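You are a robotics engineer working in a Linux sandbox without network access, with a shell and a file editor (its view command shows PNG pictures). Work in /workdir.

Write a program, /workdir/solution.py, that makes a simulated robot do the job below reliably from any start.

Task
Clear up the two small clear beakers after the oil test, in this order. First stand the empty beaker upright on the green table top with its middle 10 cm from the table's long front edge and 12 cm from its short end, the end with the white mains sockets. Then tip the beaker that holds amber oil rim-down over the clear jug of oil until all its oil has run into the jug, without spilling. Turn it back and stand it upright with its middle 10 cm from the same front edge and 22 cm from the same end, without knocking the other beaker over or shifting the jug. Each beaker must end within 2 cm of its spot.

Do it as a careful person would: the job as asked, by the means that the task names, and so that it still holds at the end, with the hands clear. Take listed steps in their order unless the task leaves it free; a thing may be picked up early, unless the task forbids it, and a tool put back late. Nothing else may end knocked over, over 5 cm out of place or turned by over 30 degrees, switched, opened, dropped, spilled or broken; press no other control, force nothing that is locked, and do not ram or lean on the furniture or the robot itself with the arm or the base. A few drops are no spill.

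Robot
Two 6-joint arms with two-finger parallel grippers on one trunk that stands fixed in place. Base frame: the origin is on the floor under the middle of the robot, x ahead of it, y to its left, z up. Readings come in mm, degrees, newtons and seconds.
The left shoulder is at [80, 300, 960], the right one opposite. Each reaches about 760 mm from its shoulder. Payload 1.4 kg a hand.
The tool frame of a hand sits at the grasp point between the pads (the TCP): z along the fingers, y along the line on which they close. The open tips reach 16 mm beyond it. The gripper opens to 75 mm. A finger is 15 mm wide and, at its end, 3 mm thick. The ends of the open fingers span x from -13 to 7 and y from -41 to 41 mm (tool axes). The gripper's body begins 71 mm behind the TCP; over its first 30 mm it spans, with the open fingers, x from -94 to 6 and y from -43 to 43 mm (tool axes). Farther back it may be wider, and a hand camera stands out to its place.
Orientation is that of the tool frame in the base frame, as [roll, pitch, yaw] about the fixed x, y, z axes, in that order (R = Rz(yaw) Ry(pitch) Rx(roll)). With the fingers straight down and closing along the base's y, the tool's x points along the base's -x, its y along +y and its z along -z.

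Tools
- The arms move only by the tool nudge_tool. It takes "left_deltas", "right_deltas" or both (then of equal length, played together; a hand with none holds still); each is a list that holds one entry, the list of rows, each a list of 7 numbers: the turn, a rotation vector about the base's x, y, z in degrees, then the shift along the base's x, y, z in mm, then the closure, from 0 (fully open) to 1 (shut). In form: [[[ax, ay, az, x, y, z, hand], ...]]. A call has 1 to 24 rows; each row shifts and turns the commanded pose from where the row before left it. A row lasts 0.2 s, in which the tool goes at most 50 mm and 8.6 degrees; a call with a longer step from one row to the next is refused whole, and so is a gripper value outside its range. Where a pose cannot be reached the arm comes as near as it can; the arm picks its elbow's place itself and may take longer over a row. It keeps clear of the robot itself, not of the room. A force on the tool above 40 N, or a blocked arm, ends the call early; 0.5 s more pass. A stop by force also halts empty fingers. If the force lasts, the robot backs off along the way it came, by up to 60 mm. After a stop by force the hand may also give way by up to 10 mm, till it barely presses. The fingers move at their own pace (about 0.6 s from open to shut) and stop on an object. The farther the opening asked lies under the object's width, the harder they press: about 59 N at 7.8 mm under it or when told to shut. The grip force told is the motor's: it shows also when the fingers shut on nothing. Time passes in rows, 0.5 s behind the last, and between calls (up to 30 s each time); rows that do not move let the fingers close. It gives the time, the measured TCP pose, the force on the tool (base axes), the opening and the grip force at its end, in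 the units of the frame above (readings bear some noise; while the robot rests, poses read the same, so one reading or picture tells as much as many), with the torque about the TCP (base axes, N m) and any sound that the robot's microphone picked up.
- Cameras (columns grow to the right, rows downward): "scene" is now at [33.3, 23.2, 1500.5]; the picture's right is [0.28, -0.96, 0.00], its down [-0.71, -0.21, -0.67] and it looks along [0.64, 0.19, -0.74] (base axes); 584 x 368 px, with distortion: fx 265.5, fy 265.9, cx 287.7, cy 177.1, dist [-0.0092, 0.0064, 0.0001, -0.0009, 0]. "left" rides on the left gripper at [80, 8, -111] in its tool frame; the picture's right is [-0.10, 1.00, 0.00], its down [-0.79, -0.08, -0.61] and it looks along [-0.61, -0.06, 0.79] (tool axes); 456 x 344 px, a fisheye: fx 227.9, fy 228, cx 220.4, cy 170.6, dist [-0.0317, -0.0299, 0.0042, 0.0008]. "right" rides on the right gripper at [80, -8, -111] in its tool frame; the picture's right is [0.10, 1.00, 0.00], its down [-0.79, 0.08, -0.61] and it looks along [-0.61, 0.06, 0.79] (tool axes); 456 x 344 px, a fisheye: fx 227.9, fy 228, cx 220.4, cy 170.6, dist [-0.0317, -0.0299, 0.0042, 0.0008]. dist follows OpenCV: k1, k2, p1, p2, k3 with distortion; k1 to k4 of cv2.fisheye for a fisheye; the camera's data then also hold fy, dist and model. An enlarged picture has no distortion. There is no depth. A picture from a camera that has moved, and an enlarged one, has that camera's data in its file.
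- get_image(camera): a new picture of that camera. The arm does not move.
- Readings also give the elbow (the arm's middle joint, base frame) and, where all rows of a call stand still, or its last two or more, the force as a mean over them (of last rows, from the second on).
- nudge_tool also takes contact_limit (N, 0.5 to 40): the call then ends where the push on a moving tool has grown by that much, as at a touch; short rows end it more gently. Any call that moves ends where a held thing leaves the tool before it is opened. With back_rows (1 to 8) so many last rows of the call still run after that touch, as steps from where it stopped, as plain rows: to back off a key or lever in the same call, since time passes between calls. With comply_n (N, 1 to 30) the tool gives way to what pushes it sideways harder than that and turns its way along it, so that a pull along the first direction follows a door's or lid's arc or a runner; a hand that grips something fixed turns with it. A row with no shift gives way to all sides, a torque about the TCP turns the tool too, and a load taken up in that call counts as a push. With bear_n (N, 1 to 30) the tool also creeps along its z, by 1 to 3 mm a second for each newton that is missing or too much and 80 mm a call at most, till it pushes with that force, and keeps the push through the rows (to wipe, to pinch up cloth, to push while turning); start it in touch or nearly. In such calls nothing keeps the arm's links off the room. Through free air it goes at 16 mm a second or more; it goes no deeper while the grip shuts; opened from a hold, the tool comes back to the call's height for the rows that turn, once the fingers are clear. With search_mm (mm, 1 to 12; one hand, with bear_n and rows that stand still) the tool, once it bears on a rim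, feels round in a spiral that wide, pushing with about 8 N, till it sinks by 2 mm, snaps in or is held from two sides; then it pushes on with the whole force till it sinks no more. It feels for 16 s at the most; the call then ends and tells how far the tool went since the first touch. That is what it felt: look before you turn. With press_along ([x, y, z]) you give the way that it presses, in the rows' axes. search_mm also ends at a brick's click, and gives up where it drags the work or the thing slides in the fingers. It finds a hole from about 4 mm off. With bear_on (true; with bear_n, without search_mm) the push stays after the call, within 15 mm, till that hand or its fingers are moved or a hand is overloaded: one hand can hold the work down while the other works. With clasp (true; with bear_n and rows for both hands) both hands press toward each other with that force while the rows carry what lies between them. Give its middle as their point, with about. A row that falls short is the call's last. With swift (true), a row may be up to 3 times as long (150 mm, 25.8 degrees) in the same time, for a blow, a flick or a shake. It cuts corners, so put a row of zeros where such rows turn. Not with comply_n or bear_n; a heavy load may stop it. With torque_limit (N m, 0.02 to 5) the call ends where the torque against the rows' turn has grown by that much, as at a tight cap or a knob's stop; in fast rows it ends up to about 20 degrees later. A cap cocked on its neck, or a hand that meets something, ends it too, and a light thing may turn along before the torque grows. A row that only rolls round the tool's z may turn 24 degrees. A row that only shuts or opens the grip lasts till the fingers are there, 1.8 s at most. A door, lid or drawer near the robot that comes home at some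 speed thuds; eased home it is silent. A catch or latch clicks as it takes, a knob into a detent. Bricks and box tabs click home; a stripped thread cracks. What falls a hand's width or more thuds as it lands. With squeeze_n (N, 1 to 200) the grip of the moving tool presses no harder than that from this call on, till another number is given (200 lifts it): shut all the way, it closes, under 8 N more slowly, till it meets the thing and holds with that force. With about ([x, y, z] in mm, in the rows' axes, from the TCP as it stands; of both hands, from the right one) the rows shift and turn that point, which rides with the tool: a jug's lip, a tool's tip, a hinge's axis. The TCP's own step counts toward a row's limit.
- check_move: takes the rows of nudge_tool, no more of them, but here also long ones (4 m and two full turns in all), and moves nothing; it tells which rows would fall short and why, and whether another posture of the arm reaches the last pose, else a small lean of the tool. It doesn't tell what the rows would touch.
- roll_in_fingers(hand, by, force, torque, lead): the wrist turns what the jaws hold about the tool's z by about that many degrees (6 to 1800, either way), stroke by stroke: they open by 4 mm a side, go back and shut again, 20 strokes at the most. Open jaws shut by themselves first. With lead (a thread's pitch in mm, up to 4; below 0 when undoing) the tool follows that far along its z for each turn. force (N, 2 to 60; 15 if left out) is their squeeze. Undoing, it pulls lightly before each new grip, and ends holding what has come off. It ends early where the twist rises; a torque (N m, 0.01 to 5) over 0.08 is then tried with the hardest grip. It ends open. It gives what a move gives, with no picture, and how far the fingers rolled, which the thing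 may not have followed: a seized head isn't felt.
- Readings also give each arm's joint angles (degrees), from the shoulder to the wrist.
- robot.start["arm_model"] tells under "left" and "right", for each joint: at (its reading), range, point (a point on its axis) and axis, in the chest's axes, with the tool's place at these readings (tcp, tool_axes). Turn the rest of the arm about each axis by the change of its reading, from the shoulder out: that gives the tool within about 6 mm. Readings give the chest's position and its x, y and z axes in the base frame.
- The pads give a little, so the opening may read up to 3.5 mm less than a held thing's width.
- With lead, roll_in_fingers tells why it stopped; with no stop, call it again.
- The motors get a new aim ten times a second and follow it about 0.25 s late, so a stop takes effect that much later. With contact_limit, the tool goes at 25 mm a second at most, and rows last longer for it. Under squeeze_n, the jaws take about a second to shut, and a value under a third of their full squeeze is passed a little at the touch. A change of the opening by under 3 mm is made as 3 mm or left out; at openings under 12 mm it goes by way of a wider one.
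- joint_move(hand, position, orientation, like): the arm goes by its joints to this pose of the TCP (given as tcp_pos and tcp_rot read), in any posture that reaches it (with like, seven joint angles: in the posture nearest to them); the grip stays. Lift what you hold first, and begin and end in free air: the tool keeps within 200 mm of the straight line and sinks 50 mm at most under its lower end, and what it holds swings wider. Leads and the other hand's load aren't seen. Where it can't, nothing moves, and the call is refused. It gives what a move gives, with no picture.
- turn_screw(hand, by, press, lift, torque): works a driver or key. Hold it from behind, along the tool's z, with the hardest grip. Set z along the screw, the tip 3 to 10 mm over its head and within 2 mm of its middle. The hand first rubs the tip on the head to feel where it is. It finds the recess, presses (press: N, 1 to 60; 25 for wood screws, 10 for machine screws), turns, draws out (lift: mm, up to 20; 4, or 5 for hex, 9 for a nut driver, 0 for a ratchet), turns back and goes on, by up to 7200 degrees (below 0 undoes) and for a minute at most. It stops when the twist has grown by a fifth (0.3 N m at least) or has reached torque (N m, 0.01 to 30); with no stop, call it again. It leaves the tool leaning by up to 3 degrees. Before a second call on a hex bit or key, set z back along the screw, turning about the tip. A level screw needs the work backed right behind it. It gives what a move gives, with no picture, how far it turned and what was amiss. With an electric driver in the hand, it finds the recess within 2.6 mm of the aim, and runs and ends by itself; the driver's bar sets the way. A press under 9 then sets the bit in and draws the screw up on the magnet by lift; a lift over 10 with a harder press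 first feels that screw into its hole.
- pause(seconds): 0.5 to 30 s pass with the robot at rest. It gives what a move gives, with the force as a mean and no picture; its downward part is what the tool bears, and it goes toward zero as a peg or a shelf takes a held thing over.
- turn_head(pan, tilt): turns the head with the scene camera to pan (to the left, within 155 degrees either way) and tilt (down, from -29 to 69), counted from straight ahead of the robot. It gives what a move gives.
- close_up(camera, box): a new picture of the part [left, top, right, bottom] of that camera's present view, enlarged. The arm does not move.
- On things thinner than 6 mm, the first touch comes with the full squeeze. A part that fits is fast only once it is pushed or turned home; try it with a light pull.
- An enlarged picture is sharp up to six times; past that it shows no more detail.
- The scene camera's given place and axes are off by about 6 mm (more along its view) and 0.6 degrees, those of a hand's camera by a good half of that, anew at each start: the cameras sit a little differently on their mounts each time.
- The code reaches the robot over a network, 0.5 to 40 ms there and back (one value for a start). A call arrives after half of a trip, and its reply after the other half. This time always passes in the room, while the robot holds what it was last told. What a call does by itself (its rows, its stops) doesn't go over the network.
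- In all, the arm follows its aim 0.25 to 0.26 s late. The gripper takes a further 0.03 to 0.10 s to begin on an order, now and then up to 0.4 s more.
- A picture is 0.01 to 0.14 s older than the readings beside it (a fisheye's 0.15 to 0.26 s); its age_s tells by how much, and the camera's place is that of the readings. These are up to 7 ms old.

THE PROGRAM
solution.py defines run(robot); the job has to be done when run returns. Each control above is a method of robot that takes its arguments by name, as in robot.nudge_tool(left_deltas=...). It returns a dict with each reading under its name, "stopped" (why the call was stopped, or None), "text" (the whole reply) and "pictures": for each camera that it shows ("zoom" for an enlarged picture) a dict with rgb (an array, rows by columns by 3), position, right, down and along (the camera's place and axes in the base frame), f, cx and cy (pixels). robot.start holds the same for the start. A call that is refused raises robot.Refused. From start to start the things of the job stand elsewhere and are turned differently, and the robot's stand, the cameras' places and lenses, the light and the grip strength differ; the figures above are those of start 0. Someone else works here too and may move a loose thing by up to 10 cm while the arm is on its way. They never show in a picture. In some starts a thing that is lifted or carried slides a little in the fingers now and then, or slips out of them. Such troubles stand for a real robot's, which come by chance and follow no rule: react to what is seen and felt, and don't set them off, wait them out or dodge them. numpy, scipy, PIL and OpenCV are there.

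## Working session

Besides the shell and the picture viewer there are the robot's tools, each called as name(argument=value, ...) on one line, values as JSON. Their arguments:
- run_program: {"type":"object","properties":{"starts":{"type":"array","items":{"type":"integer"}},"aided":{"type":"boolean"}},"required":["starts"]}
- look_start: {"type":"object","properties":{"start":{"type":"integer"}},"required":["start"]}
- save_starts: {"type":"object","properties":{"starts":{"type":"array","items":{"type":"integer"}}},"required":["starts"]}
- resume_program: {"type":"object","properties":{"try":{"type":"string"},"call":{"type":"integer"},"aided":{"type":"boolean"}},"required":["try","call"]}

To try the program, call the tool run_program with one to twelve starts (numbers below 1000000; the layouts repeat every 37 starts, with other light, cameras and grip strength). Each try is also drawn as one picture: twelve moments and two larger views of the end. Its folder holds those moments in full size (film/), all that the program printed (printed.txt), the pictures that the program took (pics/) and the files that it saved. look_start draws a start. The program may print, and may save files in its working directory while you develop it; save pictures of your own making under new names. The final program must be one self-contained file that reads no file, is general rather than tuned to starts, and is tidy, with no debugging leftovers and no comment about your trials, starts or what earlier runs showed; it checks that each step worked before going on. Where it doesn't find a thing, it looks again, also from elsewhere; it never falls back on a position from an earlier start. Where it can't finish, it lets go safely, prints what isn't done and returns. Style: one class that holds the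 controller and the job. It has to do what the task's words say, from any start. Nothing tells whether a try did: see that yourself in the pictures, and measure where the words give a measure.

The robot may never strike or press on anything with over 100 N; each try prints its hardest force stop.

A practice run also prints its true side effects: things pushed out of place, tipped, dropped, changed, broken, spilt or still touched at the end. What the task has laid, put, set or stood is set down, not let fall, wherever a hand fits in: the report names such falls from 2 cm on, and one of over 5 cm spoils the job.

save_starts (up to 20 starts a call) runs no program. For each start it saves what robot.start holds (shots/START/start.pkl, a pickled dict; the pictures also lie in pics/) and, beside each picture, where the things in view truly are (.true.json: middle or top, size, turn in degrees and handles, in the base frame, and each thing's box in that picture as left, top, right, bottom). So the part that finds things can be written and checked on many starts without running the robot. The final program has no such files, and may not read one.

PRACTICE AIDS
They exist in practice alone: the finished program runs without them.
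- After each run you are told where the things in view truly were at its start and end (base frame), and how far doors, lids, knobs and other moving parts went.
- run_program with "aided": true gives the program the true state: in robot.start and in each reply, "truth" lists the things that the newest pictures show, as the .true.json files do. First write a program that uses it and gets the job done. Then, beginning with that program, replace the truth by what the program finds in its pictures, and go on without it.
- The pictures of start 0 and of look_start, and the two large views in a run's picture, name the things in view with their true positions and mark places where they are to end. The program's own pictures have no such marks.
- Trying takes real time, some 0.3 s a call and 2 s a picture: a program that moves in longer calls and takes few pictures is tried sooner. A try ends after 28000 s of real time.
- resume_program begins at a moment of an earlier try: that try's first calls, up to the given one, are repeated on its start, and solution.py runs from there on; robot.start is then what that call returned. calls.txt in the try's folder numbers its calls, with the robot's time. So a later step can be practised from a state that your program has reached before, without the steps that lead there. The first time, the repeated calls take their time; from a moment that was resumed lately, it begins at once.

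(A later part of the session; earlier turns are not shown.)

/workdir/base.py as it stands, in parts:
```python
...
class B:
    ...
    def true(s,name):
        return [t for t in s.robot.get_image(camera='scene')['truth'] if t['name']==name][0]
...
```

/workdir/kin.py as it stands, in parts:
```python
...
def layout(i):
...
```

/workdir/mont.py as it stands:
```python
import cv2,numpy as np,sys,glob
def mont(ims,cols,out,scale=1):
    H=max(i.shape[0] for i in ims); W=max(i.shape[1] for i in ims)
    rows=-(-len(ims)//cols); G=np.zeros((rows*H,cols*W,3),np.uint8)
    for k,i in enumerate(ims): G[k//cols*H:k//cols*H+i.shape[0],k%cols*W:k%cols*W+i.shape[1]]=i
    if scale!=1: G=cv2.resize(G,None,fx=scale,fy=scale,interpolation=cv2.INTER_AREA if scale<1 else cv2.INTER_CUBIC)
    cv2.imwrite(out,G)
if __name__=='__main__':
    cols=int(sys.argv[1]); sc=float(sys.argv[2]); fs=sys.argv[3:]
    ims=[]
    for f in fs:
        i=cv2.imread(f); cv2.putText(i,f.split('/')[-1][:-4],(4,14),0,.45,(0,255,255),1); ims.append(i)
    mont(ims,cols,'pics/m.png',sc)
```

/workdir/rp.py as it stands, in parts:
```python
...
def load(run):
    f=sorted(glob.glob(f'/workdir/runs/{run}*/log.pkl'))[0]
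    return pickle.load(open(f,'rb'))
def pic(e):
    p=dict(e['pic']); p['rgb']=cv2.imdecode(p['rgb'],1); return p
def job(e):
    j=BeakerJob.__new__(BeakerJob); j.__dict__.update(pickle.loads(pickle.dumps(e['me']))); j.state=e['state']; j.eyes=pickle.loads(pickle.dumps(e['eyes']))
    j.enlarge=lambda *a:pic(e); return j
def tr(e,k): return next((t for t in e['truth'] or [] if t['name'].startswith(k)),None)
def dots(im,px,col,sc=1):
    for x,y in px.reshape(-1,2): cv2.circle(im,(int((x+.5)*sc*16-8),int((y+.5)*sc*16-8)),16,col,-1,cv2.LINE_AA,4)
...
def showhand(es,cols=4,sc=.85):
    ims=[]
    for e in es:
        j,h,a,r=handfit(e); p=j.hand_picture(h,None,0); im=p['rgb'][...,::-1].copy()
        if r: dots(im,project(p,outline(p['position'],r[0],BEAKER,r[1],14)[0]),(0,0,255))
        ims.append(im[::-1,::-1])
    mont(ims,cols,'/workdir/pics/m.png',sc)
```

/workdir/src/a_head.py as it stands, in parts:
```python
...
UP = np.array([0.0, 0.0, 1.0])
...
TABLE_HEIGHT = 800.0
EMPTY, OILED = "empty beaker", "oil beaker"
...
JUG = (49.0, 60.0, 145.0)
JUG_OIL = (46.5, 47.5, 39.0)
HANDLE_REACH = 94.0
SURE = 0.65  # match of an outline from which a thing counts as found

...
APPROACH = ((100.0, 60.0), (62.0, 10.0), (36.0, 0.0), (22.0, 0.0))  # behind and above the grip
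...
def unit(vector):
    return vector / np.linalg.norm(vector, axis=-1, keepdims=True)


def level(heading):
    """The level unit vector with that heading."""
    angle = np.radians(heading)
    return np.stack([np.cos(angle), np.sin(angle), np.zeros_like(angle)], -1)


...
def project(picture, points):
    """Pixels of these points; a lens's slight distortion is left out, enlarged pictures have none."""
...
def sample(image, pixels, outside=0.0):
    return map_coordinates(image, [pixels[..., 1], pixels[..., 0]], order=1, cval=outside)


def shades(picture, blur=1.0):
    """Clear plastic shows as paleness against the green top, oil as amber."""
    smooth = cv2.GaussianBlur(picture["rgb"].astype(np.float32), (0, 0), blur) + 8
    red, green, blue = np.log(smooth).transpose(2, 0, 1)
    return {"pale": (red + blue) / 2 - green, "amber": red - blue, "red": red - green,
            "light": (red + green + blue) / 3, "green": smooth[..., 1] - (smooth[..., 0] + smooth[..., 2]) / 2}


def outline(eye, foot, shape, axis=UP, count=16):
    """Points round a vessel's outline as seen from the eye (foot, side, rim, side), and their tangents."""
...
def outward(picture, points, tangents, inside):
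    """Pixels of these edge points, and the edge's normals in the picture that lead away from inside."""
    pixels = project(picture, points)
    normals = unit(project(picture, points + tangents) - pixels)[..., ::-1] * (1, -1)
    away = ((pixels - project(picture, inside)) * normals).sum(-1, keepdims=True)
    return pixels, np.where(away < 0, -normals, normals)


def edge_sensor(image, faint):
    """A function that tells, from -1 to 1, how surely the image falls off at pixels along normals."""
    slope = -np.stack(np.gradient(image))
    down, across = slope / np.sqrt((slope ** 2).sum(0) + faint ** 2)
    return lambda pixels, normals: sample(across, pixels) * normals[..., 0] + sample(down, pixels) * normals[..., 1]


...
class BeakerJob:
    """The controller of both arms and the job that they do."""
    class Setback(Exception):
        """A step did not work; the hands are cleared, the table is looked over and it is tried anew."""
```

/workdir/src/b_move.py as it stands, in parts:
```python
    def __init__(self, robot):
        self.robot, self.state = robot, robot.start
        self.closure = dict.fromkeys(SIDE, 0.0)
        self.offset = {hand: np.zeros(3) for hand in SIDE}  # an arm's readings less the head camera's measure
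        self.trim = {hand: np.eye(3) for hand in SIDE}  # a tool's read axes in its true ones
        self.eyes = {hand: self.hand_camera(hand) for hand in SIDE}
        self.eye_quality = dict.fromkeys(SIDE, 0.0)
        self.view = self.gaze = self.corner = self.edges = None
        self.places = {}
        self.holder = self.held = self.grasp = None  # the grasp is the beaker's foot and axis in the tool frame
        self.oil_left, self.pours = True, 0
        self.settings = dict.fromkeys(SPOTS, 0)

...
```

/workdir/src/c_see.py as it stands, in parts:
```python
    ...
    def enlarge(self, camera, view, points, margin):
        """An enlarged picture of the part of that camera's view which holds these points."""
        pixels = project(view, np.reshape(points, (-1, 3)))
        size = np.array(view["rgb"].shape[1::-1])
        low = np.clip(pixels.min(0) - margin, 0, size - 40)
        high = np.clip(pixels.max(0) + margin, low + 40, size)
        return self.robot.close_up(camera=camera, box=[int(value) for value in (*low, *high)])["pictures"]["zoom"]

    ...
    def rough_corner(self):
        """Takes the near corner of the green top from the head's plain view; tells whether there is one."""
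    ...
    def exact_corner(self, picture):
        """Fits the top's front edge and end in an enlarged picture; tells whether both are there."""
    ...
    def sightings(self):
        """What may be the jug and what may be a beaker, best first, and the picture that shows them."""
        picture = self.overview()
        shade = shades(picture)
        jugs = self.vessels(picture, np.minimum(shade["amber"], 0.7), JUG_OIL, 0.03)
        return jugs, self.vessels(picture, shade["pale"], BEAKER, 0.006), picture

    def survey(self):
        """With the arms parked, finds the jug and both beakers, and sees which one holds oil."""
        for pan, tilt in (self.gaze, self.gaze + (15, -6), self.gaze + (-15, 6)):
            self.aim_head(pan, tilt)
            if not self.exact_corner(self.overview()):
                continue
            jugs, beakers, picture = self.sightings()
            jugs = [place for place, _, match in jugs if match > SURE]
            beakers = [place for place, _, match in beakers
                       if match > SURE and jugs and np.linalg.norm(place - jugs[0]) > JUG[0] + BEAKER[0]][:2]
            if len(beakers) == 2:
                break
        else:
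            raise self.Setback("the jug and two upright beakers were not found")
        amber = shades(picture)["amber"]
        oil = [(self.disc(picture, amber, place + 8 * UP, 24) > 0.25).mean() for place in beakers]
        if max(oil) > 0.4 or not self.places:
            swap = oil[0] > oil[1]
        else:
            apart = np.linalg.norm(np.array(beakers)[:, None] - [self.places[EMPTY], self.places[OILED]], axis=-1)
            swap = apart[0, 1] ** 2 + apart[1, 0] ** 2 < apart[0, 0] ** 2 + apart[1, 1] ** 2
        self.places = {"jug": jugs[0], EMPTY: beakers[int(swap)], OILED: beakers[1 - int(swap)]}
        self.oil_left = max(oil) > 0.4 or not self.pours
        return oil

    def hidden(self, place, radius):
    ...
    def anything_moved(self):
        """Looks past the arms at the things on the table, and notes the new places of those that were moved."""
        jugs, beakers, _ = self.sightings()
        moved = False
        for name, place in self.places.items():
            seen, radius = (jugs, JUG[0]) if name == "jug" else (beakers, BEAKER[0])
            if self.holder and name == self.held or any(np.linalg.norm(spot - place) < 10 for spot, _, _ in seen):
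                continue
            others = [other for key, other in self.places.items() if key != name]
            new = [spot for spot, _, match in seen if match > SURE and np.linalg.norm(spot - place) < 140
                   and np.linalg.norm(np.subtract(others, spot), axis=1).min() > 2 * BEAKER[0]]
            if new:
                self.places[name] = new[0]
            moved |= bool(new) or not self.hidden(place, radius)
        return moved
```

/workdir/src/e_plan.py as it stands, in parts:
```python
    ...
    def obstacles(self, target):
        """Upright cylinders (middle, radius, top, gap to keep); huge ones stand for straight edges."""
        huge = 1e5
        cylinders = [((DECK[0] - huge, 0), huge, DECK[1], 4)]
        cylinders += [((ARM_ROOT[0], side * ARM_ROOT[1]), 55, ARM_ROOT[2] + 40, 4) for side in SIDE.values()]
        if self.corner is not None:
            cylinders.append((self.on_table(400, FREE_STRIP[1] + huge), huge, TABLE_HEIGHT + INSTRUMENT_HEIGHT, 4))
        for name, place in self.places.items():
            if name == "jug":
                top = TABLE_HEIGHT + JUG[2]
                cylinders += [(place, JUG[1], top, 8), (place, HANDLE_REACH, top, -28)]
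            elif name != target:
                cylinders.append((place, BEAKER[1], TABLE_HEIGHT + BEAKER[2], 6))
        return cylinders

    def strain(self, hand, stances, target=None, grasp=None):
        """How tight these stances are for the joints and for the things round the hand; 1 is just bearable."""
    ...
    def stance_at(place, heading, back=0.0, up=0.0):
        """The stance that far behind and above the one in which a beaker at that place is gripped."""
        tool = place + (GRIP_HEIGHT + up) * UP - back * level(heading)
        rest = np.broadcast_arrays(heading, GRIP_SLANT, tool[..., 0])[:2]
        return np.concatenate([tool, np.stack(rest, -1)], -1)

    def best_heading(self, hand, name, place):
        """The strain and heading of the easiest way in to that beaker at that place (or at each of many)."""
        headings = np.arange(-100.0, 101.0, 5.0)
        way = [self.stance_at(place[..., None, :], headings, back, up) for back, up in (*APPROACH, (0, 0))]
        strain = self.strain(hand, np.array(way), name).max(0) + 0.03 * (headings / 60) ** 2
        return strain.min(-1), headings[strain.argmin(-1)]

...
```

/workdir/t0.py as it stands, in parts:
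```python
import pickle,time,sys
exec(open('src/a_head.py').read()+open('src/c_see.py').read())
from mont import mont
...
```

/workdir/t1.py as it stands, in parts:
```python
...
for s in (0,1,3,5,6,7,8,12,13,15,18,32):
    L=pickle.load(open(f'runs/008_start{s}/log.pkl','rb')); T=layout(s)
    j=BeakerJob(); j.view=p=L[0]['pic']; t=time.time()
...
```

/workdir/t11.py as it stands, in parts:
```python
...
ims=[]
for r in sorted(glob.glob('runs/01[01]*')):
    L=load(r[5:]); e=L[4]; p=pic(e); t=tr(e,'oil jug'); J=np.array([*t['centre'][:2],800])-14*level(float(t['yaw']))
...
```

```bash
cd /workdir && cat > t12.py <<'E'
from rp import *
def find_handle(picture,jug,shape,w):
    headings=np.arange(0.,360.,3.)
    curve=interp1d(range(len(shape)),shape,axis=0)(np.linspace(0,len(shape)-1,25))
    points=jug+curve[:,:1]*level(headings)[:,None]+curve[:,1:]*UP
    pixels=project(picture,points)
    across=unit(np.gradient(pixels,axis=1))[...,::-1]*(1,-1)*w*picture['f']/np.linalg.norm(jug-picture['position'])
    pale=shades(picture)['pale']
    a,b,c=(sample(pale,pixels+k*across) for k in(-1,0,1))
    match=np.tanh((b-np.maximum(a,c))/.03).clip(0).mean(1)
    return headings,match,pixels
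D=[]
for r in sorted(glob.glob('runs/01[01]*')):
    L=load(r[5:]); e=L[4]; D.append((r[5:],pic(e),tr(e,'oil jug')['yaw'],job(L[5])))
for s in (0,1,3,5,6,7,8,12,13,15,18,32):
    L=pickle.load(open(f'runs/008_start{s}/log.pkl','rb')); T=layout(s)
    j=BeakerJob.__new__(BeakerJob); j.view=p=L[0]['pic']; j.rough_corner(); j.exact_corner(p)
    p=L[1]['pic']; j.enlarge=lambda *a:p
    j.places={'jug':j.sightings()[0][0][0]}
    D.append((str(s),p,T['jyaw'],j))
ims=[]
for n,p,yaw,j in D:
    out=f'{n:12s} {yaw:5.0f} f{p["f"]:.0f}'
    for shape,w in(([(66,135),(90,125),(94,95),(94,65),(94,35)],15),([(66,135),(90,125),(96,95),(98,65),(100,35)],15),([(66,135),(90,125),(96,95),(98,65),(100,35)],18)):
        h,m,px=find_handle(p,j.places['jug'],shape,w); b=m.argmax(); d=(h-h[b]+180)%360-180
        out+=f' | {(h[b]-yaw+180)%360-180:5.0f} {m[b]:.2f} {m[abs(d)>20].max():.2f}'
    print(out)
    c=project(p,j.places['jug']+70*UP); sc=320/(p['f']*300/np.linalg.norm(j.places['jug']-p['position']))
    M=np.array([[sc,0,160-sc*c[0]],[0,sc,150-sc*c[1]]]); im=cv2.warpAffine(p['rgb'][...,::-1],M,(320,300),flags=cv2.INTER_CUBIC)
    dots(im,px[b][::2]*sc+M[:,2],(0,0,255)); cv2.putText(im,n,(3,14),0,.5,(0,0,255),1); ims.append(im)
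mont(ims,6,'pics/m.png',1)
E
python3 t12.py
```

```text
Traceback (most recent call last):
  File "/workdir/t12.py", line 19, in <module>
    j.places={'jug':j.sightings()[0][0][0]}
                    ~~~~~~~~~~~~~~~~^^^
IndexError: list index out of range
```

View /workdir/pics/m.png

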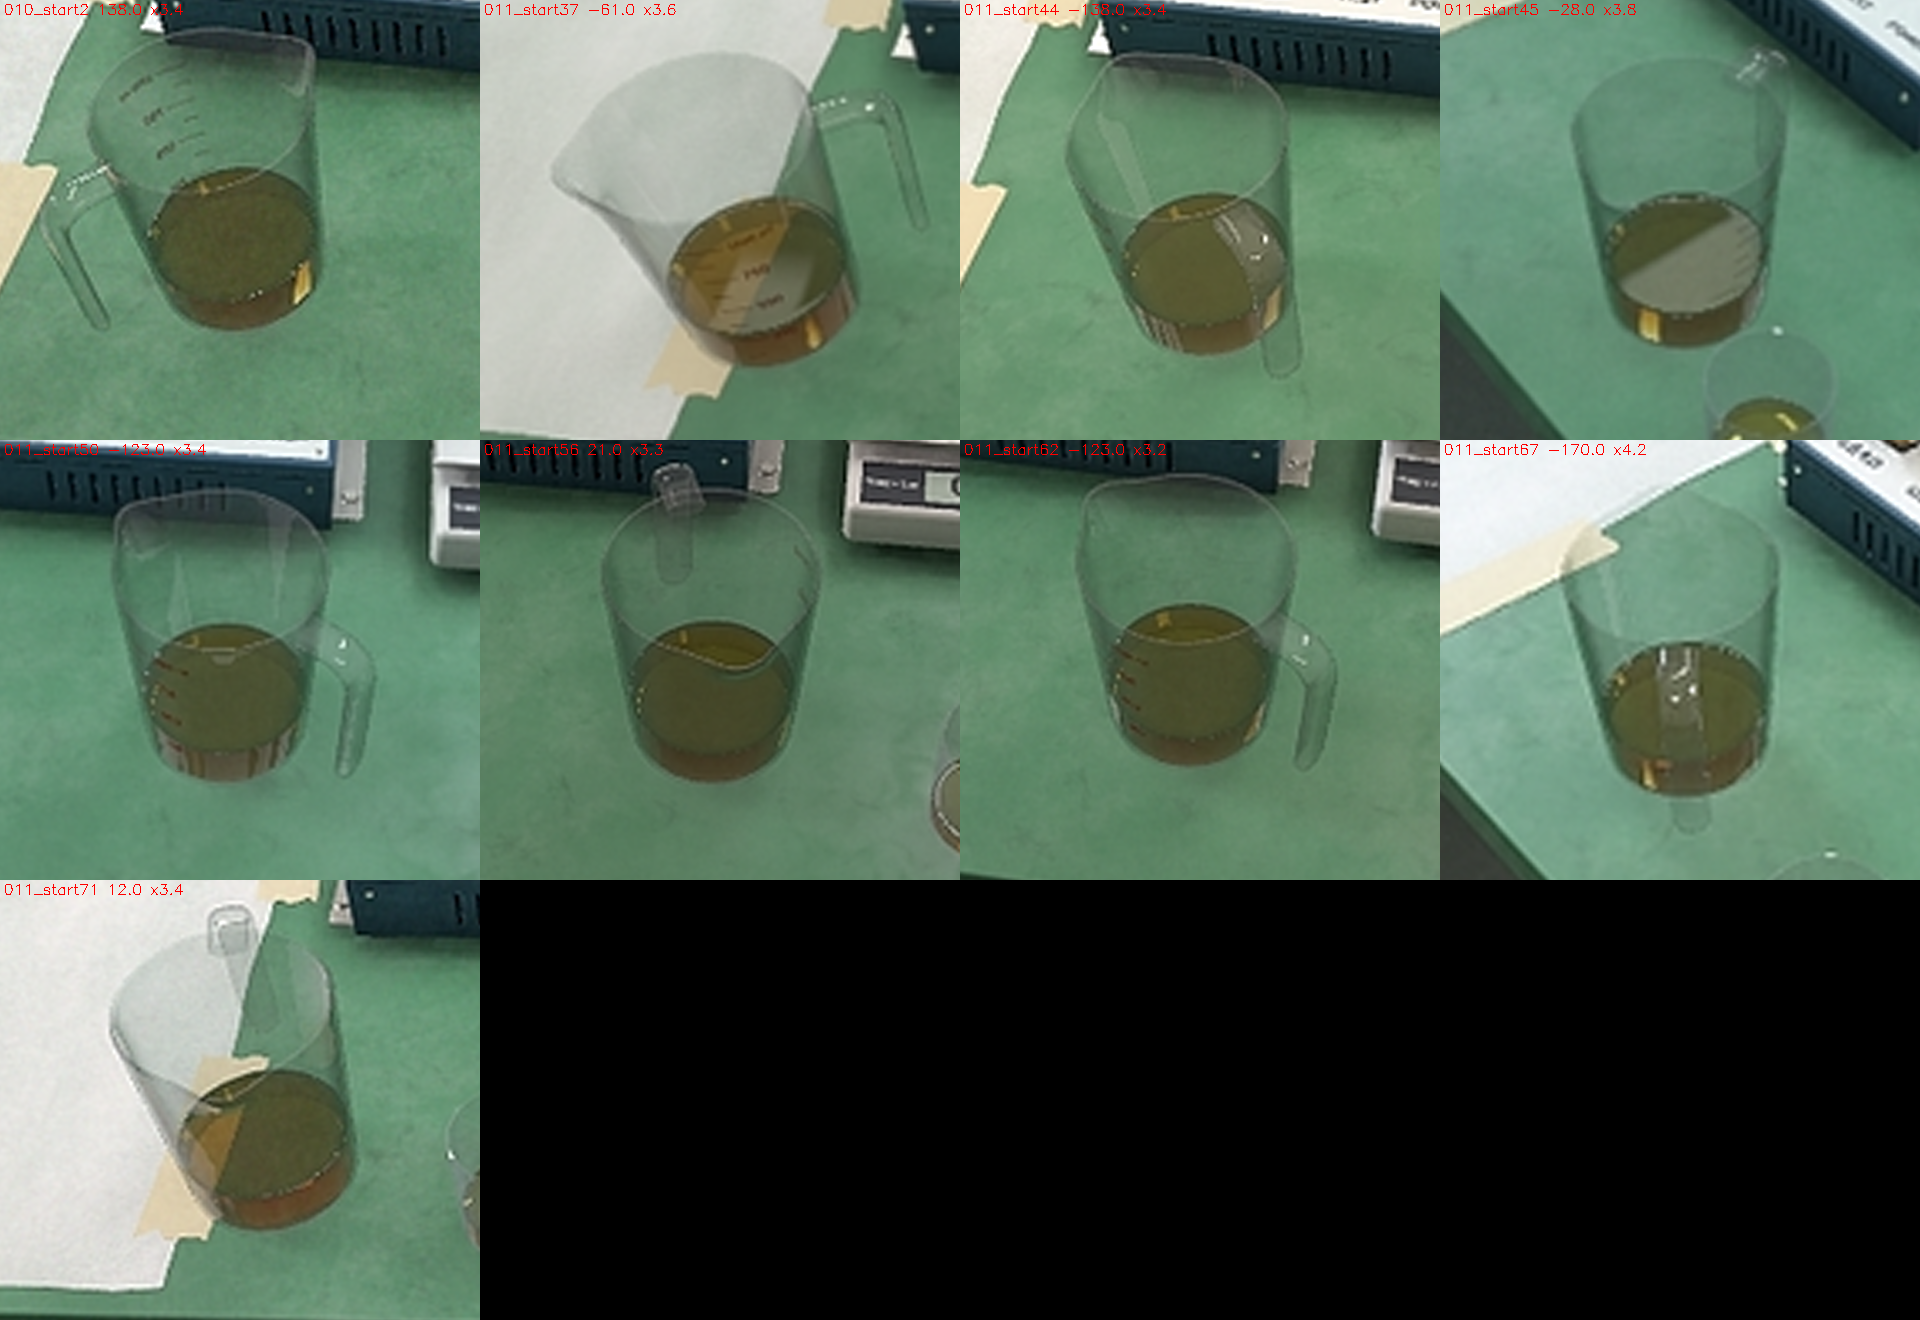

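```bash
cd /workdir && python3 - <<'E'
import pickle
L=pickle.load(open('/workdir/runs/008_start3/log.pkl','rb'))
print([(e['tag'],e['pic']['f'],e['pic']['rgb'].shape) for e in L])
E
sed -i "s/p=L\[1\]\['pic'\]; j.enlarge/j.enlarge/" t12.py; python3 t12.py
```

```text
[('fullscene', 286.6, (368, 584, 3)), ('tile0zoom', 1144.9, (372, 584, 3)), ('tile1zoom', 1145.6, (372, 584, 3)), ('tile2zoom', 1144.9, (372, 584, 3)), ('graduated beakerzoom', 1815.1, (372, 584, 3)), ('spray beakerzoom', 1818.3, (372, 584, 3)), ('oil jugzoom', 1348.9, (372, 584, 3))]
010_start2     138 f417 |  -153 0.70 0.36 |  -153 0.70 0.35 |  -153 0.74 0.33
011_start37    -61 f409 |     1 0.63 0.35 |     1 0.46 0.35 |     4 0.56 0.39
011_start44   -138 f414 |     0 0.51 0.33 |     0 0.50 0.31 |    -3 0.59 0.48
011_start45    -28 f387 |    -5 0.46 0.29 |    -5 0.47 0.26 |    -5 0.49 0.25
011_start50   -123 f408 |     0 0.79 0.54 |    -3 0.59 0.51 |    -3 0.68 0.53
011_start56     21 f414 |     3 0.65 0.37 |     0 0.65 0.36 |     0 0.81 0.35
011_start62   -123 f406 |     0 0.54 0.39 |     0 0.41 0.39 |    -3 0.44 0.38
011_start67   -170 f355 |     2 0.39 0.24 |     2 0.38 0.20 |     2 0.48 0.20
011_start71     12 f436 |   -24 0.52 0.24 |   -21 0.52 0.22 |   -21 0.52 0.20
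0              -61 f266 |     1 0.41 0.26 |     1 0.46 0.23 |     1 0.51 0.25
1             -160 f258 |   148 0.42 0.20 |   151 0.39 0.17 |   148 0.38 0.27
3               33 f287 |   171 0.34 0.28 |   171 0.33 0.29 |   171 0.39 0.35
5              178 f280 |    65 0.33 0.20 |    65 0.32 0.20 |    65 0.39 0.23
6              -90 f264 |   -21 0.29 0.13 |   -21 0.27 0.12 |   -21 0.28 0.16
7             -138 f312 |    -3 0.43 0.37 |    -3 0.42 0.39 |    -3 0.55 0.45
8              -28 f279 |    -5 0.36 0.18 |    -5 0.40 0.20 |    -5 0.46 0.21
12               2 f237 |  -143 0.49 0.41 |  -143 0.46 0.43 |  -116 0.46 0.46
13            -123 f232 |   165 0.39 0.36 |   162 0.44 0.33 |   165 0.51 0.37
15             -66 f302 |     0 0.62 0.45 |     3 0.67 0.43 |     3 0.71 0.38
18             -90 f251 |   -12 0.29 0.08 |   -12 0.31 0.08 |   -12 0.32 0.09
32              37 f230 |   -76 0.14 0.13 |  -169 0.14 0.11 |  -169 0.17 0.13
```

```bash
cd /workdir && cat > t12.py <<'E'
from rp import *
D=[]
for s in (0,1,3,5,6,7,8,12,13,15,18,32):
    L=pickle.load(open(f'runs/008_start{s}/log.pkl','rb')); T=layout(s)
    j=BeakerJob.__new__(BeakerJob); j.view=p=L[0]['pic']; j.rough_corner(); j.exact_corner(p)
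    p=L[6]['pic']; j.enlarge=lambda *a:p
    q=dict(p); q['rgb']=cv2.resize(p['rgb'],None,fx=1/3,fy=1/3,interpolation=cv2.INTER_AREA); q['f']=p['f']/3; q['cx']=(p['cx']+.5)/3-.5; q['cy']=(p['cy']+.5)/3-.5
    j.enlarge=lambda *a:q
    D.append((str(s),p,T['jyaw'],j.sightings()[0][0][0]))
pickle.dump(D,open('/tmp/jugs.pkl','wb'))
ims=[]
shape=[(66,135),(90,125),(94,95),(94,65),(94,35)]
for n,p,yaw,J in D:
    curve=interp1d(range(len(shape)),shape,axis=0)(np.linspace(0,len(shape)-1,9))
    px=project(p,J+curve[:,:1]*level(float(yaw))+curve[:,1:]*UP)
    c=project(p,J+70*UP); sc=480/(p['f']*260/np.linalg.norm(J-p['position']))
    M=np.array([[sc,0,240-sc*c[0]],[0,sc,210-sc*c[1]]]); im=cv2.warpAffine(p['rgb'][...,::-1],M,(480,400),flags=cv2.INTER_CUBIC)
    dots(im,px*sc+M[:,2],(0,0,255)); dots(im,project(p,outline(p['position'],J,JUG,count=10)[0])*sc+M[:,2],(255,0,0)); cv2.putText(im,f'{n} {yaw}',(3,14),0,.5,(0,0,255),1); ims.append(im)
mont(ims,4,'pics/m.png',1)
E
python3 t12.py
```

```text
(no output)
```

View /workdir/pics/m.png

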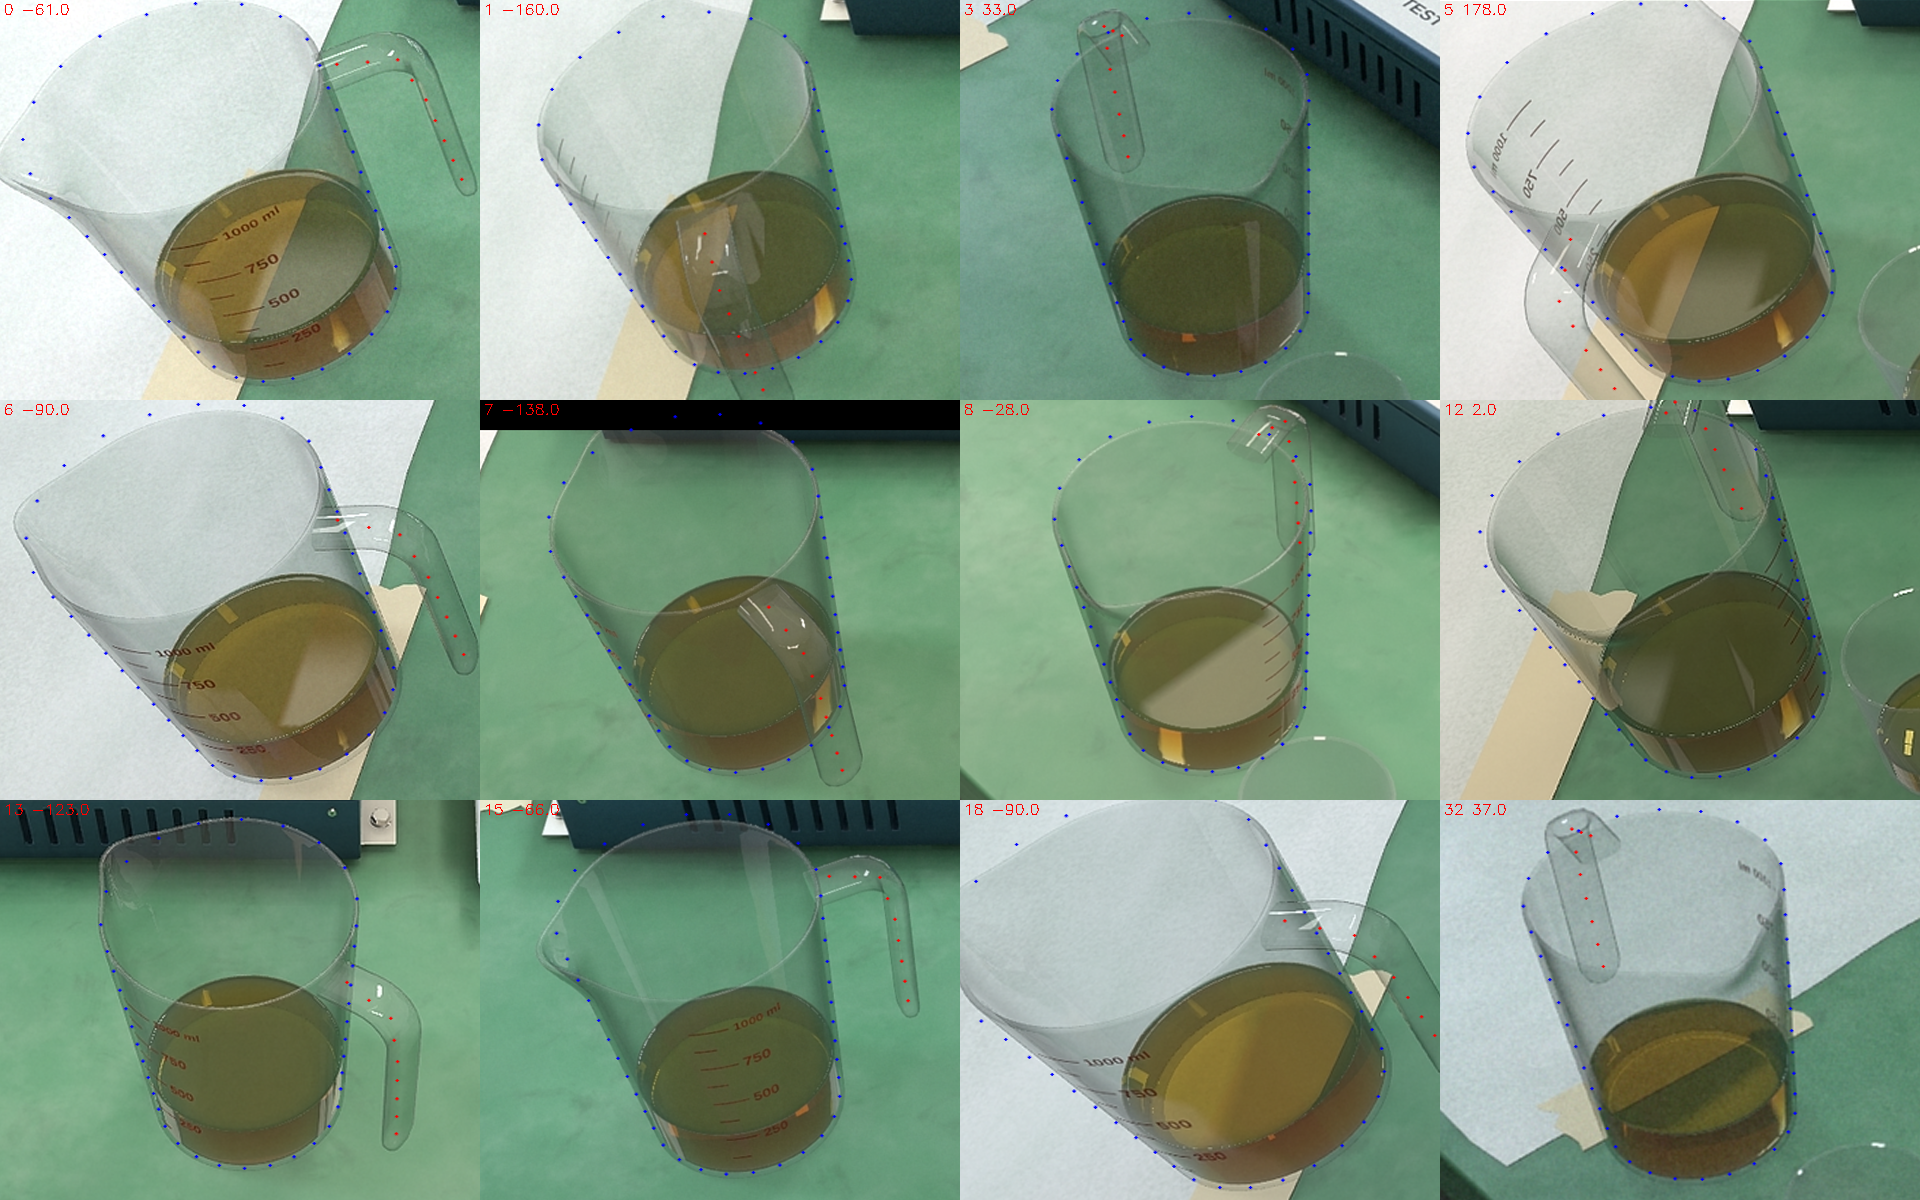

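```bash
cd /workdir && cat > t13.py <<'E'
from rp import *
D=pickle.load(open('/tmp/jugs.pkl','rb'))
HANDLE=[(64,134),(80,133),(92,126),(97,110),(96,90),(95.5,70),(95,50),(94,35)]
def find(picture,jug,bl,faint,tol,wp):
    headings=np.arange(0.,360.,1.)
    curve=interp1d(range(len(HANDLE)),HANDLE,axis=0)(np.linspace(0,len(HANDLE)-1,22))
    points=jug+curve[:,:1]*level(headings)[:,None]+curve[:,1:]*UP
    tangents=np.gradient(points,axis=1)
    across=unit(np.cross(tangents,points-picture['position']))
    half=np.sqrt(5**2+(10**2-5**2)*(across*level(headings+90)[:,None]).sum(-1,keepdims=True)**2)
    sh=shades(picture,bl); light=edge_sensor(sh['light'],faint); pale=edge_sensor(sh['pale'],faint/2)
    sides=[]
    for side in(-1,1):
        v=[]
        for slack in np.arange(-tol,tol+.1,.75):
            e=outward(picture,points+side*(half+slack)*across,tangents,points)
            v.append(np.maximum(abs(light(*e)),wp*pale(*e)))
        sides.append(np.max(v,0))
    return headings,np.min(sides,0).mean(1)
for a in((1,.01,1.5,0),(1,.01,1.5,1),(1.3,.01,2.25,1),(1,.02,2.25,1),(1.5,.006,1.5,1),(1.5,.012,1.5,1)):
    out=f'{a}'
    for n,p,yaw,J in D:
        h,m=find(p,J,*a); b=m.argmax(); d=(h-h[b]+180)%360-180
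        out+=f' |{(h[b]-yaw+180)%360-180:4.0f} {100*m[b]:.0f} {100*m[abs(d)>20].max():.0f}'
    print(out)
E
time python3 t13.py
```

```text
(1, 0.01, 1.5, 0) |   0 91 61 |   0 85 57 |   0 87 70 |  -1 94 56 |   0 89 58 |   0 93 50 |   2 84 50 |   0 88 56 |   1 95 61 |   4 96 76 |   1 88 50 |   0 87 60
(1, 0.01, 1.5, 1) |   2 93 66 |   0 88 60 |   1 87 75 |  -1 94 58 |   0 89 60 |   0 95 53 |   2 89 52 |   0 91 59 |   1 95 65 |   0 96 79 |   1 90 51 |   0 87 67
(1.3, 0.01, 2.25, 1) |  -1 94 64 |   0 89 58 |   2 87 75 |  -1 95 58 |  -1 88 59 |   0 95 52 |   1 92 52 |  -1 92 62 |   1 96 63 |   0 96 81 |   0 90 55 |   1 92 68
(1, 0.02, 2.25, 1) |   1 89 54 |   0 84 47 |   1 82 67 |  -1 91 46 |  -1 87 50 |   0 90 42 |   1 85 41 |  -1 88 49 |   1 93 52 |   0 92 73 |   1 87 45 |   1 88 60
(1.5, 0.006, 1.5, 1) |  -2 95 68 |   0 88 64 |   1 88 74 |  -1 94 62 |  -1 87 62 |   0 96 57 |   1 91 55 |  -1 92 68 |   1 97 70 |   0 97 80 |   0 87 57 |   1 87 67
(1.5, 0.012, 1.5, 1) |   2 89 54 |   0 79 46 |   1 79 66 |  -1 91 48 |  -1 82 49 |   0 92 45 |   2 82 45 |  -1 86 51 |   1 93 56 |   0 94 72 |   1 82 47 |   1 77 58
real	0m2.757s
user	0m2.668s
sys	0m0.251s
```

```bash
cd /workdir && python3 - <<'E'
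import re
s=open('src/a_head.py').read()
s=s.replace('HANDLE_REACH = 94.0\n','''HANDLE = ((64, 134), (80, 133), (92, 126), (97, 110), (96, 90), (95.5, 70), (95, 50), (94, 35))  # radius, height
JUG_PARTS = ((0, 60), (96, 12), (76, 12), (-54, 20))  # body, handle and spout: toward the handle, radius
''')
s=s.replace('self.view = self.gaze = self.corner = self.edges = None','self.view = self.gaze = self.corner = self.edges = self.handle = None')
s=s.replace('''tried anew."""


''','''tried anew."""

''')
open('src/a_head.py','w').write(s)
s=open('src/c_see.py').read()
s=s.replace('''    def survey(self):''','''    def find_handle(self):
        """Sees which way the jug's handle points, by the thin lines along its two sides."""
        headings = np.arange(0.0, 360.0)
        curve = interp1d(range(len(HANDLE)), HANDLE, axis=0)(np.linspace(0, len(HANDLE) - 1, 22))
        points = self.places["jug"] + curve[:, :1] * level(headings)[:, None] + curve[:, 1:] * UP
        picture = self.enlarge("scene", self.view, points, 5)
        sense = edge_sensor(shades(picture)["light"], 0.012)
        tangents = np.gradient(points, axis=1)
        across = unit(np.cross(tangents, points - picture["position"]))
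        half = np.hypot(5, 8.7 * (across * level(headings + 90)[:, None]).sum(-1, keepdims=True))
        lines = np.abs([[sense(*outward(picture, points + side * (half + slack) * across, tangents, points))
                         for slack in np.linspace(-2, 2, 6)] for side in (1, -1)])
        match = lines.max(1).min(0).mean(1)
        if self.handle is None or match.max() > SURE + 0.1:
            self.handle = level(headings[match.argmax()])

    def survey(self):''')
s=s.replace('''        self.oil_left = max(oil) > 0.4 or not self.pours
        return oil
''','''        self.oil_left = bool(max(oil) > 0.4 or not self.pours)
        self.find_handle()
''')
s=s.replace('''                self.places[name] = new[0]
''','''                self.places[name] = new[0]
                if name == "jug":
                    self.find_handle()
''')
open('src/c_see.py','w').write(s)
s=open('src/e_plan.py').read()
s=s.replace('''                top = TABLE_HEIGHT + JUG[2]
                cylinders += [(place, JUG[1], top, 8), (place, HANDLE_REACH, top, -28)]
''','''                cylinders += [(place + out * self.handle, radius, TABLE_HEIGHT + JUG[2], 8) for out, radius in JUG_PARTS]
''').replace('HANDLE_REACH','94')
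open('src/e_plan.py','w').write(s)
E
cat > t2.py <<'E'
from rp import *
class Rb: start=pickle.load(open('shots/0/start.pkl','rb'))
def mkjob(s):
    T=layout(s); j=BeakerJob(Rb); j.corner=T['corner']; j.edges=np.array([T['u'],T['v']])
    j.handle=level(float(T['jyaw'])); j.places={EMPTY:T['G'],OILED:T['S'],'jug':T['J']+6*j.handle}
    return j,T
if __name__=='__main__':
  for s in range(37):
    j,T=mkjob(s); U=np.degrees(np.arctan2(T['u'][1],T['u'][0]))
    out=f'{s:2d} u{U:4.0f}'
    def bh(h,n,p):
        hs=np.arange(-100.,101,5); way=[j.stance_at(p[None],hs,b,u) for b,u in(*APPROACH,(0,0))]
        st=j.strain(h,np.array(way),n).max(0); ok=hs[st<1]-U
        c,a=j.best_heading(h,n,p)
        return f' {h[0]}[{ok.min():4.0f},{ok.max():4.0f}]{a-U:4.0f}' if len(ok) else f' {h[0]}[ {min(c,99):4.1f}    ]{a-U:4.0f}'
    out+=' G'+bh('right',EMPTY,T['G'])+bh('right',EMPTY,T['gG'])+bh('left',EMPTY,T['G'])+bh('left',EMPTY,T['gG']); j.places[EMPTY]=T['gG']
    out+=' S'+bh('left',OILED,T['S'])+bh('left',OILED,T['gS'])+bh('right',OILED,T['S'])+bh('right',OILED,T['gS'])
    print(out,j.places['jug'][:2].round())
E
python3 t2.py
```

```text
 0 u  90 G r[ -90,  10] -50 r[-150,  -5]-105 l[ -90, -55] -65 l[-180,-100]-130 S l[-170, -45] -80 l[-190, -80]-170 r[-105,  10] -75 r[-135, -80]-130 [503. 369.]
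 1 u  90 G r[-115,  10] -70 r[-165, -15] -65 l[-115, -60] -70 l[ 29.7    ]-145 S l[-125, -45] -70 l[-180,-100]-155 r[-110,  10] -70 r[-150, -80]-145 [517. 258.]
 2 u  90 G r[-100,  -0] -60 r[-150,  -5]-105 l[-100, -85] -95 l[-160,-100]-130 S l[-165, -60] -90 l[-190, -80]-165 r[-125, -20] -90 r[-135, -80]-130 [515. 236.]
 3 u  45 G r[ -95,  15] -55 r[ -85,  40] -70 l[-140, -35] -60 l[-145, -20] -80 S l[-130, -20] -55 l[-145, -80]-145 r[ -65,  40] -55 r[  1.3    ] -75 [668. 134.]
 4 u  90 G r[-120,  10] -85 r[-150,  -5]-105 l[-150, -55] -85 l[-180,-100]-130 S l[-140, -30] -65 l[-190, -80]-170 r[ -85,   5] -55 r[-135, -80]-130 [515. 348.]
 5 u  90 G r[-115,  10] -90 r[-150,  -5]-105 l[-150, -50] -90 l[-180,-100]-130 S l[-125, -30] -50 l[-190, -80]-170 r[ -75,  -0] -40 r[-135, -80]-130 [514. 361.]
 6 u  90 G r[-100,  -0] -55 r[-155, -10]-110 l[-100, -45] -55 l[-155,-130]-140 S l[ -80, -30] -40 l[-190, -85]-165 r[ -70,  -5] -30 r[-140, -80]-140 [510. 370.]
 7 u  90 G r[-140,  -0] -85 r[-150,  -5]-105 l[-140, -85]-105 l[-155,-100]-130 S l[-135, -55] -85 l[-160, -80]-155 r[-120, -10] -85 r[-135, -80]-130 [514. 219.]
 8 u  45 G r[ -95,  20] -60 r[ -85,  40] -70 l[-130, -35] -65 l[-120, -20] -70 S l[-115, -45] -65 l[-130, -80] -95 r[ -70, -45] -65 r[  1.3    ] -75 [613. 115.]
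 9 u  90 G r[-125,  10] -85 r[-150,  -5]-105 l[-125, -65] -85 l[-180,-100]-130 S l[-140, -45] -65 l[-190, -80]-165 r[-110,  10] -60 r[-135, -80]-130 [474. 255.]
10 u  90 G r[-120,   5] -70 r[-165, -15] -65 l[-120, -65] -75 l[ 29.7    ]-145 S l[-135, -45] -90 l[-180,-100]-155 r[-105,  10] -80 r[-150, -80]-145 [503. 276.]
11 u  90 G r[-140,   5] -95 r[-165, -15] -65 l[-190, -80]-100 l[ 29.7    ]-145 S l[-145, -50] -90 l[-180,-100]-155 r[-110,  10] -85 r[-150, -80]-145 [497. 260.]
12 u  90 G r[-115,   5] -85 r[-150,  -5]-105 l[-145, -55] -85 l[-180,-100]-130 S l[ -75, -30] -35 l[-190, -80]-170 r[ -70,  -0] -25 r[-135, -80]-130 [516. 311.]
13 u  90 G r[-135, -15] -75 r[-120, -10] -80 l[ 99.0    ]-140 l[  2.4    ]-125 S l[-130, -80] -95 l[-140, -85]-130 r[-130, -60] -95 r[-140, -80]-130 [527.  71.]
14 u  90 G r[ -90,   5] -50 r[-155, -10]-110 l[ -90, -55] -65 l[-155,-130]-140 S l[-135, -40] -90 l[-190, -85]-165 r[-100,  10] -80 r[-140, -80]-140 [496. 305.]
15 u  90 G r[ -95, -20] -55 r[-125, -10] -75 l[ 99.0    ]-125 l[ 10.1    ]-135 S l[-170, -70]-100 l[-165, -90]-145 r[-130, -35] -90 r[-135, -80]-130 [600. 203.]
16 u  90 G r[ -95,   5] -55 r[-150,  -5]-105 l[ -95, -45] -55 l[-180,-100]-130 S l[-140, -30] -70 l[-190, -80]-170 r[ -80,  -0] -50 r[-135, -80]-130 [510. 375.]
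17 u  90 G r[ -65,  -5] -30 r[-125,  -5] -90 l[  3.6    ]-110 l[-125,-100]-115 S l[-155, -65] -90 l[-160, -80]-150 r[-130, -35] -90 r[-135, -80]-130 [501. 174.]
18 u  90 G r[-105,  10] -85 r[-140,   5]-110 l[-185, -45] -85 l[-190, -80]-115 S l[-120, -25] -40 l[-190, -80]-170 r[ -55, -15] -35 r[-130, -80]-125 [460. 453.]
19 u  90 G r[-145, -15] -65 r[ -90,  -5] -15 l[  4.8    ]-140 l[  3.4    ]-100 S l[-140, -75]-130 l[-130, -80] -95 r[-135, -65]-130 r[-130, -80] -95 [511.  67.]
20 u  90 G r[ -90,  -5] -45 r[-145, -15] -45 l[  1.8    ] -95 l[-145,-110]-120 S l[-165, -70]-130 l[-165, -80]-155 r[-130, -10]-115 r[-140, -80]-135 [435. 160.]
21 u  90 G r[-130,  10] -90 r[-145,  -5]-115 l[-150, -70] -90 l[-190, -90]-115 S l[-135, -50] -70 l[-190, -80]-165 r[-115,  10] -65 r[-135, -80]-130 [446. 254.]
22 u  90 G r[-105,   5] -80 r[-150,  -5]-105 l[-135, -45] -80 l[-180,-100]-130 S l[-150, -25] -55 l[-190, -80]-170 r[ -70,  -5] -40 r[-135, -80]-130 [510. 413.]
23 u  90 G r[ -90,  10] -10 r[-150,  -5]-105 l[ -90, -45] -75 l[-180,-100]-130 S l[-125, -30] -65 l[-190, -80]-170 r[ -75,  -5] -45 r[-135, -80]-130 [541. 366.]
24 u  90 G r[ -95,  -5] -20 r[-145, -10] -90 l[ -90, -80] -85 l[ 10.0    ]-135 S l[-125, -55] -85 l[-160, -90]-145 r[-110, -15] -55 r[-135, -80]-130 [579. 201.]
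25 u  90 G r[ -90,  -5] -55 r[-105,  -5] -15 l[  4.4    ]-110 l[-105, -95]-100 S l[-120, -90]-100 l[-125, -80] -95 r[-120, -90]-100 r[-125, -80] -95 [467.  95.]
26 u  90 G r[-135, -15] -95 r[-150, -15] -45 l[  6.7    ]-140 l[-155,-110]-125 S l[-150, -70]-115 l[-170, -80]-155 r[-130, -20]-115 r[-140, -80]-135 [475. 118.]
27 u  90 G r[-120,  -0] -90 r[-155, -10]-110 l[-180, -60] -90 l[-155,-130]-140 S l[-130, -30] -45 l[-190, -85]-165 r[ -80,  -0] -40 r[-140, -80]-140 [510. 379.]
28 u  90 G r[-105,   5] -65 r[-165, -15] -65 l[-105, -75] -80 l[ 29.7    ]-145 S l[-155, -55] -90 l[-180,-100]-155 r[-120,  10] -90 r[-150, -80]-145 [521. 279.]
29 u  90 G r[-110,   5] -70 r[-150, -15]-120 l[-110, -75] -85 l[-180,-110]-140 S l[-155, -55] -90 l[-190, -80]-170 r[-120,  10] -85 r[-140, -80]-135 [534. 194.]
30 u  45 G r[ -90,  30] -50 r[  -0,  40]  25 l[ -95, -25] -50 l[-145, -85]-105 S l[-130, -10] -45 l[-145, -80]-145 r[ -70,  50] -45 r[ -85, -80] -80 [642. 135.]
31 u  90 G r[-135,  -5] -80 r[-150,  -5]-105 l[-135, -95]-105 l[-165,-100]-130 S l[-155, -55] -90 l[-180, -80]-165 r[-120, -20] -90 r[-135, -80]-130 [520. 237.]
32 u  45 G r[ -80,  35] -40 r[ -85,  35]  20 l[-120, -20] -45 l[-145, -85]-105 S l[-125,  -5] -35 l[-145, -80]-145 r[ -40,  20] -10 r[ -90, -80] -85 [744. 190.]
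33 u  90 G r[-115,  -0] -90 r[-150, -15]-120 l[-115, -85]-100 l[-155,-110]-140 S l[-160, -65]-125 l[-190, -80]-170 r[-125, -10] -65 r[-140, -80]-135 [452. 202.]
34 u  90 G r[-120, -10] -80 r[-160, -20] -90 l[-140, -85]-105 l[ 99.0    ]-140 S l[-130, -45] -55 l[ 10.1    ]-135 r[-100,  -5] -50 r[-145, -80]-145 [587. 251.]
35 u  90 G r[ -90,   5] -50 r[-150,  -5]-105 l[ -90, -65] -70 l[-180,-100]-130 S l[-140, -50] -60 l[-175, -80]-165 r[-110,  10] -55 r[-135, -80]-130 [513. 222.]
36 u  90 G r[-135,   5] -90 r[-140,   5]-110 l[-190, -75]-100 l[-170, -80]-115 S l[-115, -50] -55 l[-165, -80]-155 r[-110,  10] -45 r[-130, -80]-125 [474. 230.]
```

```bash
cd /workdir && python3 - <<'E'
import json
for c in('scene',):
    for t in json.load(open(f'/workdir/shots/3/pics/000_{c}.true.json'))['things']:
        if 'beaker' in t['name'] or 'jug' in t['name']: print(t)
E
cat runs/011_start45/printed.txt; grep -h PEEK runs/011*/dev.txt | head -30; cat > t11.py <<'E'
from rp import *
ims=[]
for r in sorted(glob.glob('runs/01[01]*')):
    L=load(r[5:]); es=[e for e in L if e['ctx'][-1:]==['peek']]
    for e in es[:6][2:]:
        im=pic(e)['rgb'][...,::-1].copy(); im=cv2.resize(im,(400,int(400*im.shape[0]/im.shape[1])))[:300]; cv2.putText(im,r[5:],(3,14),0,.5,(0,0,255),1); ims.append(im)
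mont(ims[:16],4,'pics/m.png',1)
E
python3 t11.py
```

```text
{'name': 'graduated beaker', 'centre': [453.0, -139.0, 840.0], 'size': [72.0, 70.0, 80.0], 'yaw': 175.0, 'tilt': 0, 'foot_top_z': [800.0, 880.0], 'box': [288, 180, 315, 216]}
{'name': 'spray beaker', 'centre': [532.0, 61.0, 840.0], 'size': [72.0, 70.0, 80.0], 'yaw': -142.0, 'tilt': 0, 'foot_top_z': [800.0, 880.0], 'box': [211, 169, 241, 204]}
{'name': 'oil jug', 'centre': [680.0, 142.0, 872.0], 'size': [173.0, 120.0, 145.0], 'yaw': 33.0, 'tilt': 0, 'foot_top_z': [800.0, 945.0], 'handles': [[747.0, 186.0, 880.0]], 'box': [169, 117, 219, 177]}
Done: the oil is poured and both beakers stand on their spots.
  PEEK tilt 45.45 49 true-plan [4.9, 5.4, -1.3] dir [-0.14, -0.99, 0.0]
  PEEK tilt 129.87 132 true-plan [-6.3, -3.6, 1.0] dir [-0.12, -0.99, -0.0]
  PEEK tilt 129.87 132 true-plan [-6.3, -4.6, 0.0] dir [-0.12, -0.99, -0.0]
  PEEK tilt 44.42 45 true-plan [3.9, -4.2, -1.5] dir [0.37, 0.93, 0.0]
  PEEK tilt 120.59 120 true-plan [5.0, -3.7, -4.1] dir [0.64, 0.77, -0.0]
  PEEK tilt 120.59 120 true-plan [5.0, -3.7, -4.1] dir [0.64, 0.77, -0.0]
  PEEK tilt 43.99 43 true-plan [-3.8, -2.5, 5.5] dir [-0.29, -0.96, 0.0]
  PEEK tilt 130.28 130 true-plan [-3.1, -7.6, -0.6] dir [-0.32, -0.95, -0.0]
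  PEEK tilt 130.28 130 true-plan [-3.1, -8.6, -0.6] dir [-0.32, -0.95, -0.0]
  PEEK tilt 45.24 46 true-plan [-5.6, -2.2, 4.4] dir [0.59, 0.81, 0.0]
  PEEK tilt 130.55 129 true-plan [-7.4, 10.9, 0.7] dir [0.55, 0.83, -0.0]
  PEEK tilt 130.55 129 true-plan [-6.4, 10.9, 0.7] dir [0.55, 0.83, -0.0]
  PEEK tilt 44.41 45 true-plan [-0.6, 1.8, 11.2] dir [-0.15, -0.99, 0.0]
  PEEK tilt 135.02 134 true-plan [-11.4, -14.4, 14.3] dir [-0.27, -0.96, -0.0]
  PEEK tilt 135.02 134 true-plan [-11.4, -14.4, 13.3] dir [-0.27, -0.96, -0.0]
  PEEK tilt 44.57 46 true-plan [7.1, 2.8, -2.7] dir [-0.24, -0.97, 0.0]
  PEEK tilt 115.55 116 true-plan [2.7, 7.4, -5.7] dir [0.06, -1.0, -0.0]
  PEEK tilt 115.55 116 true-plan [2.7, 6.4, -5.7] dir [0.06, -1.0, -0.0]
  PEEK tilt 44.28 47 true-plan [1.9, 2.4, -6.4] dir [0.07, -1.0, 0.0]
  PEEK tilt 130.24 133 true-plan [5.3, 1.1, -4.4] dir [0.09, -1.0, -0.0]
  PEEK tilt 130.24 133 true-plan [5.3, 0.1, -3.4] dir [0.09, -1.0, -0.0]
```

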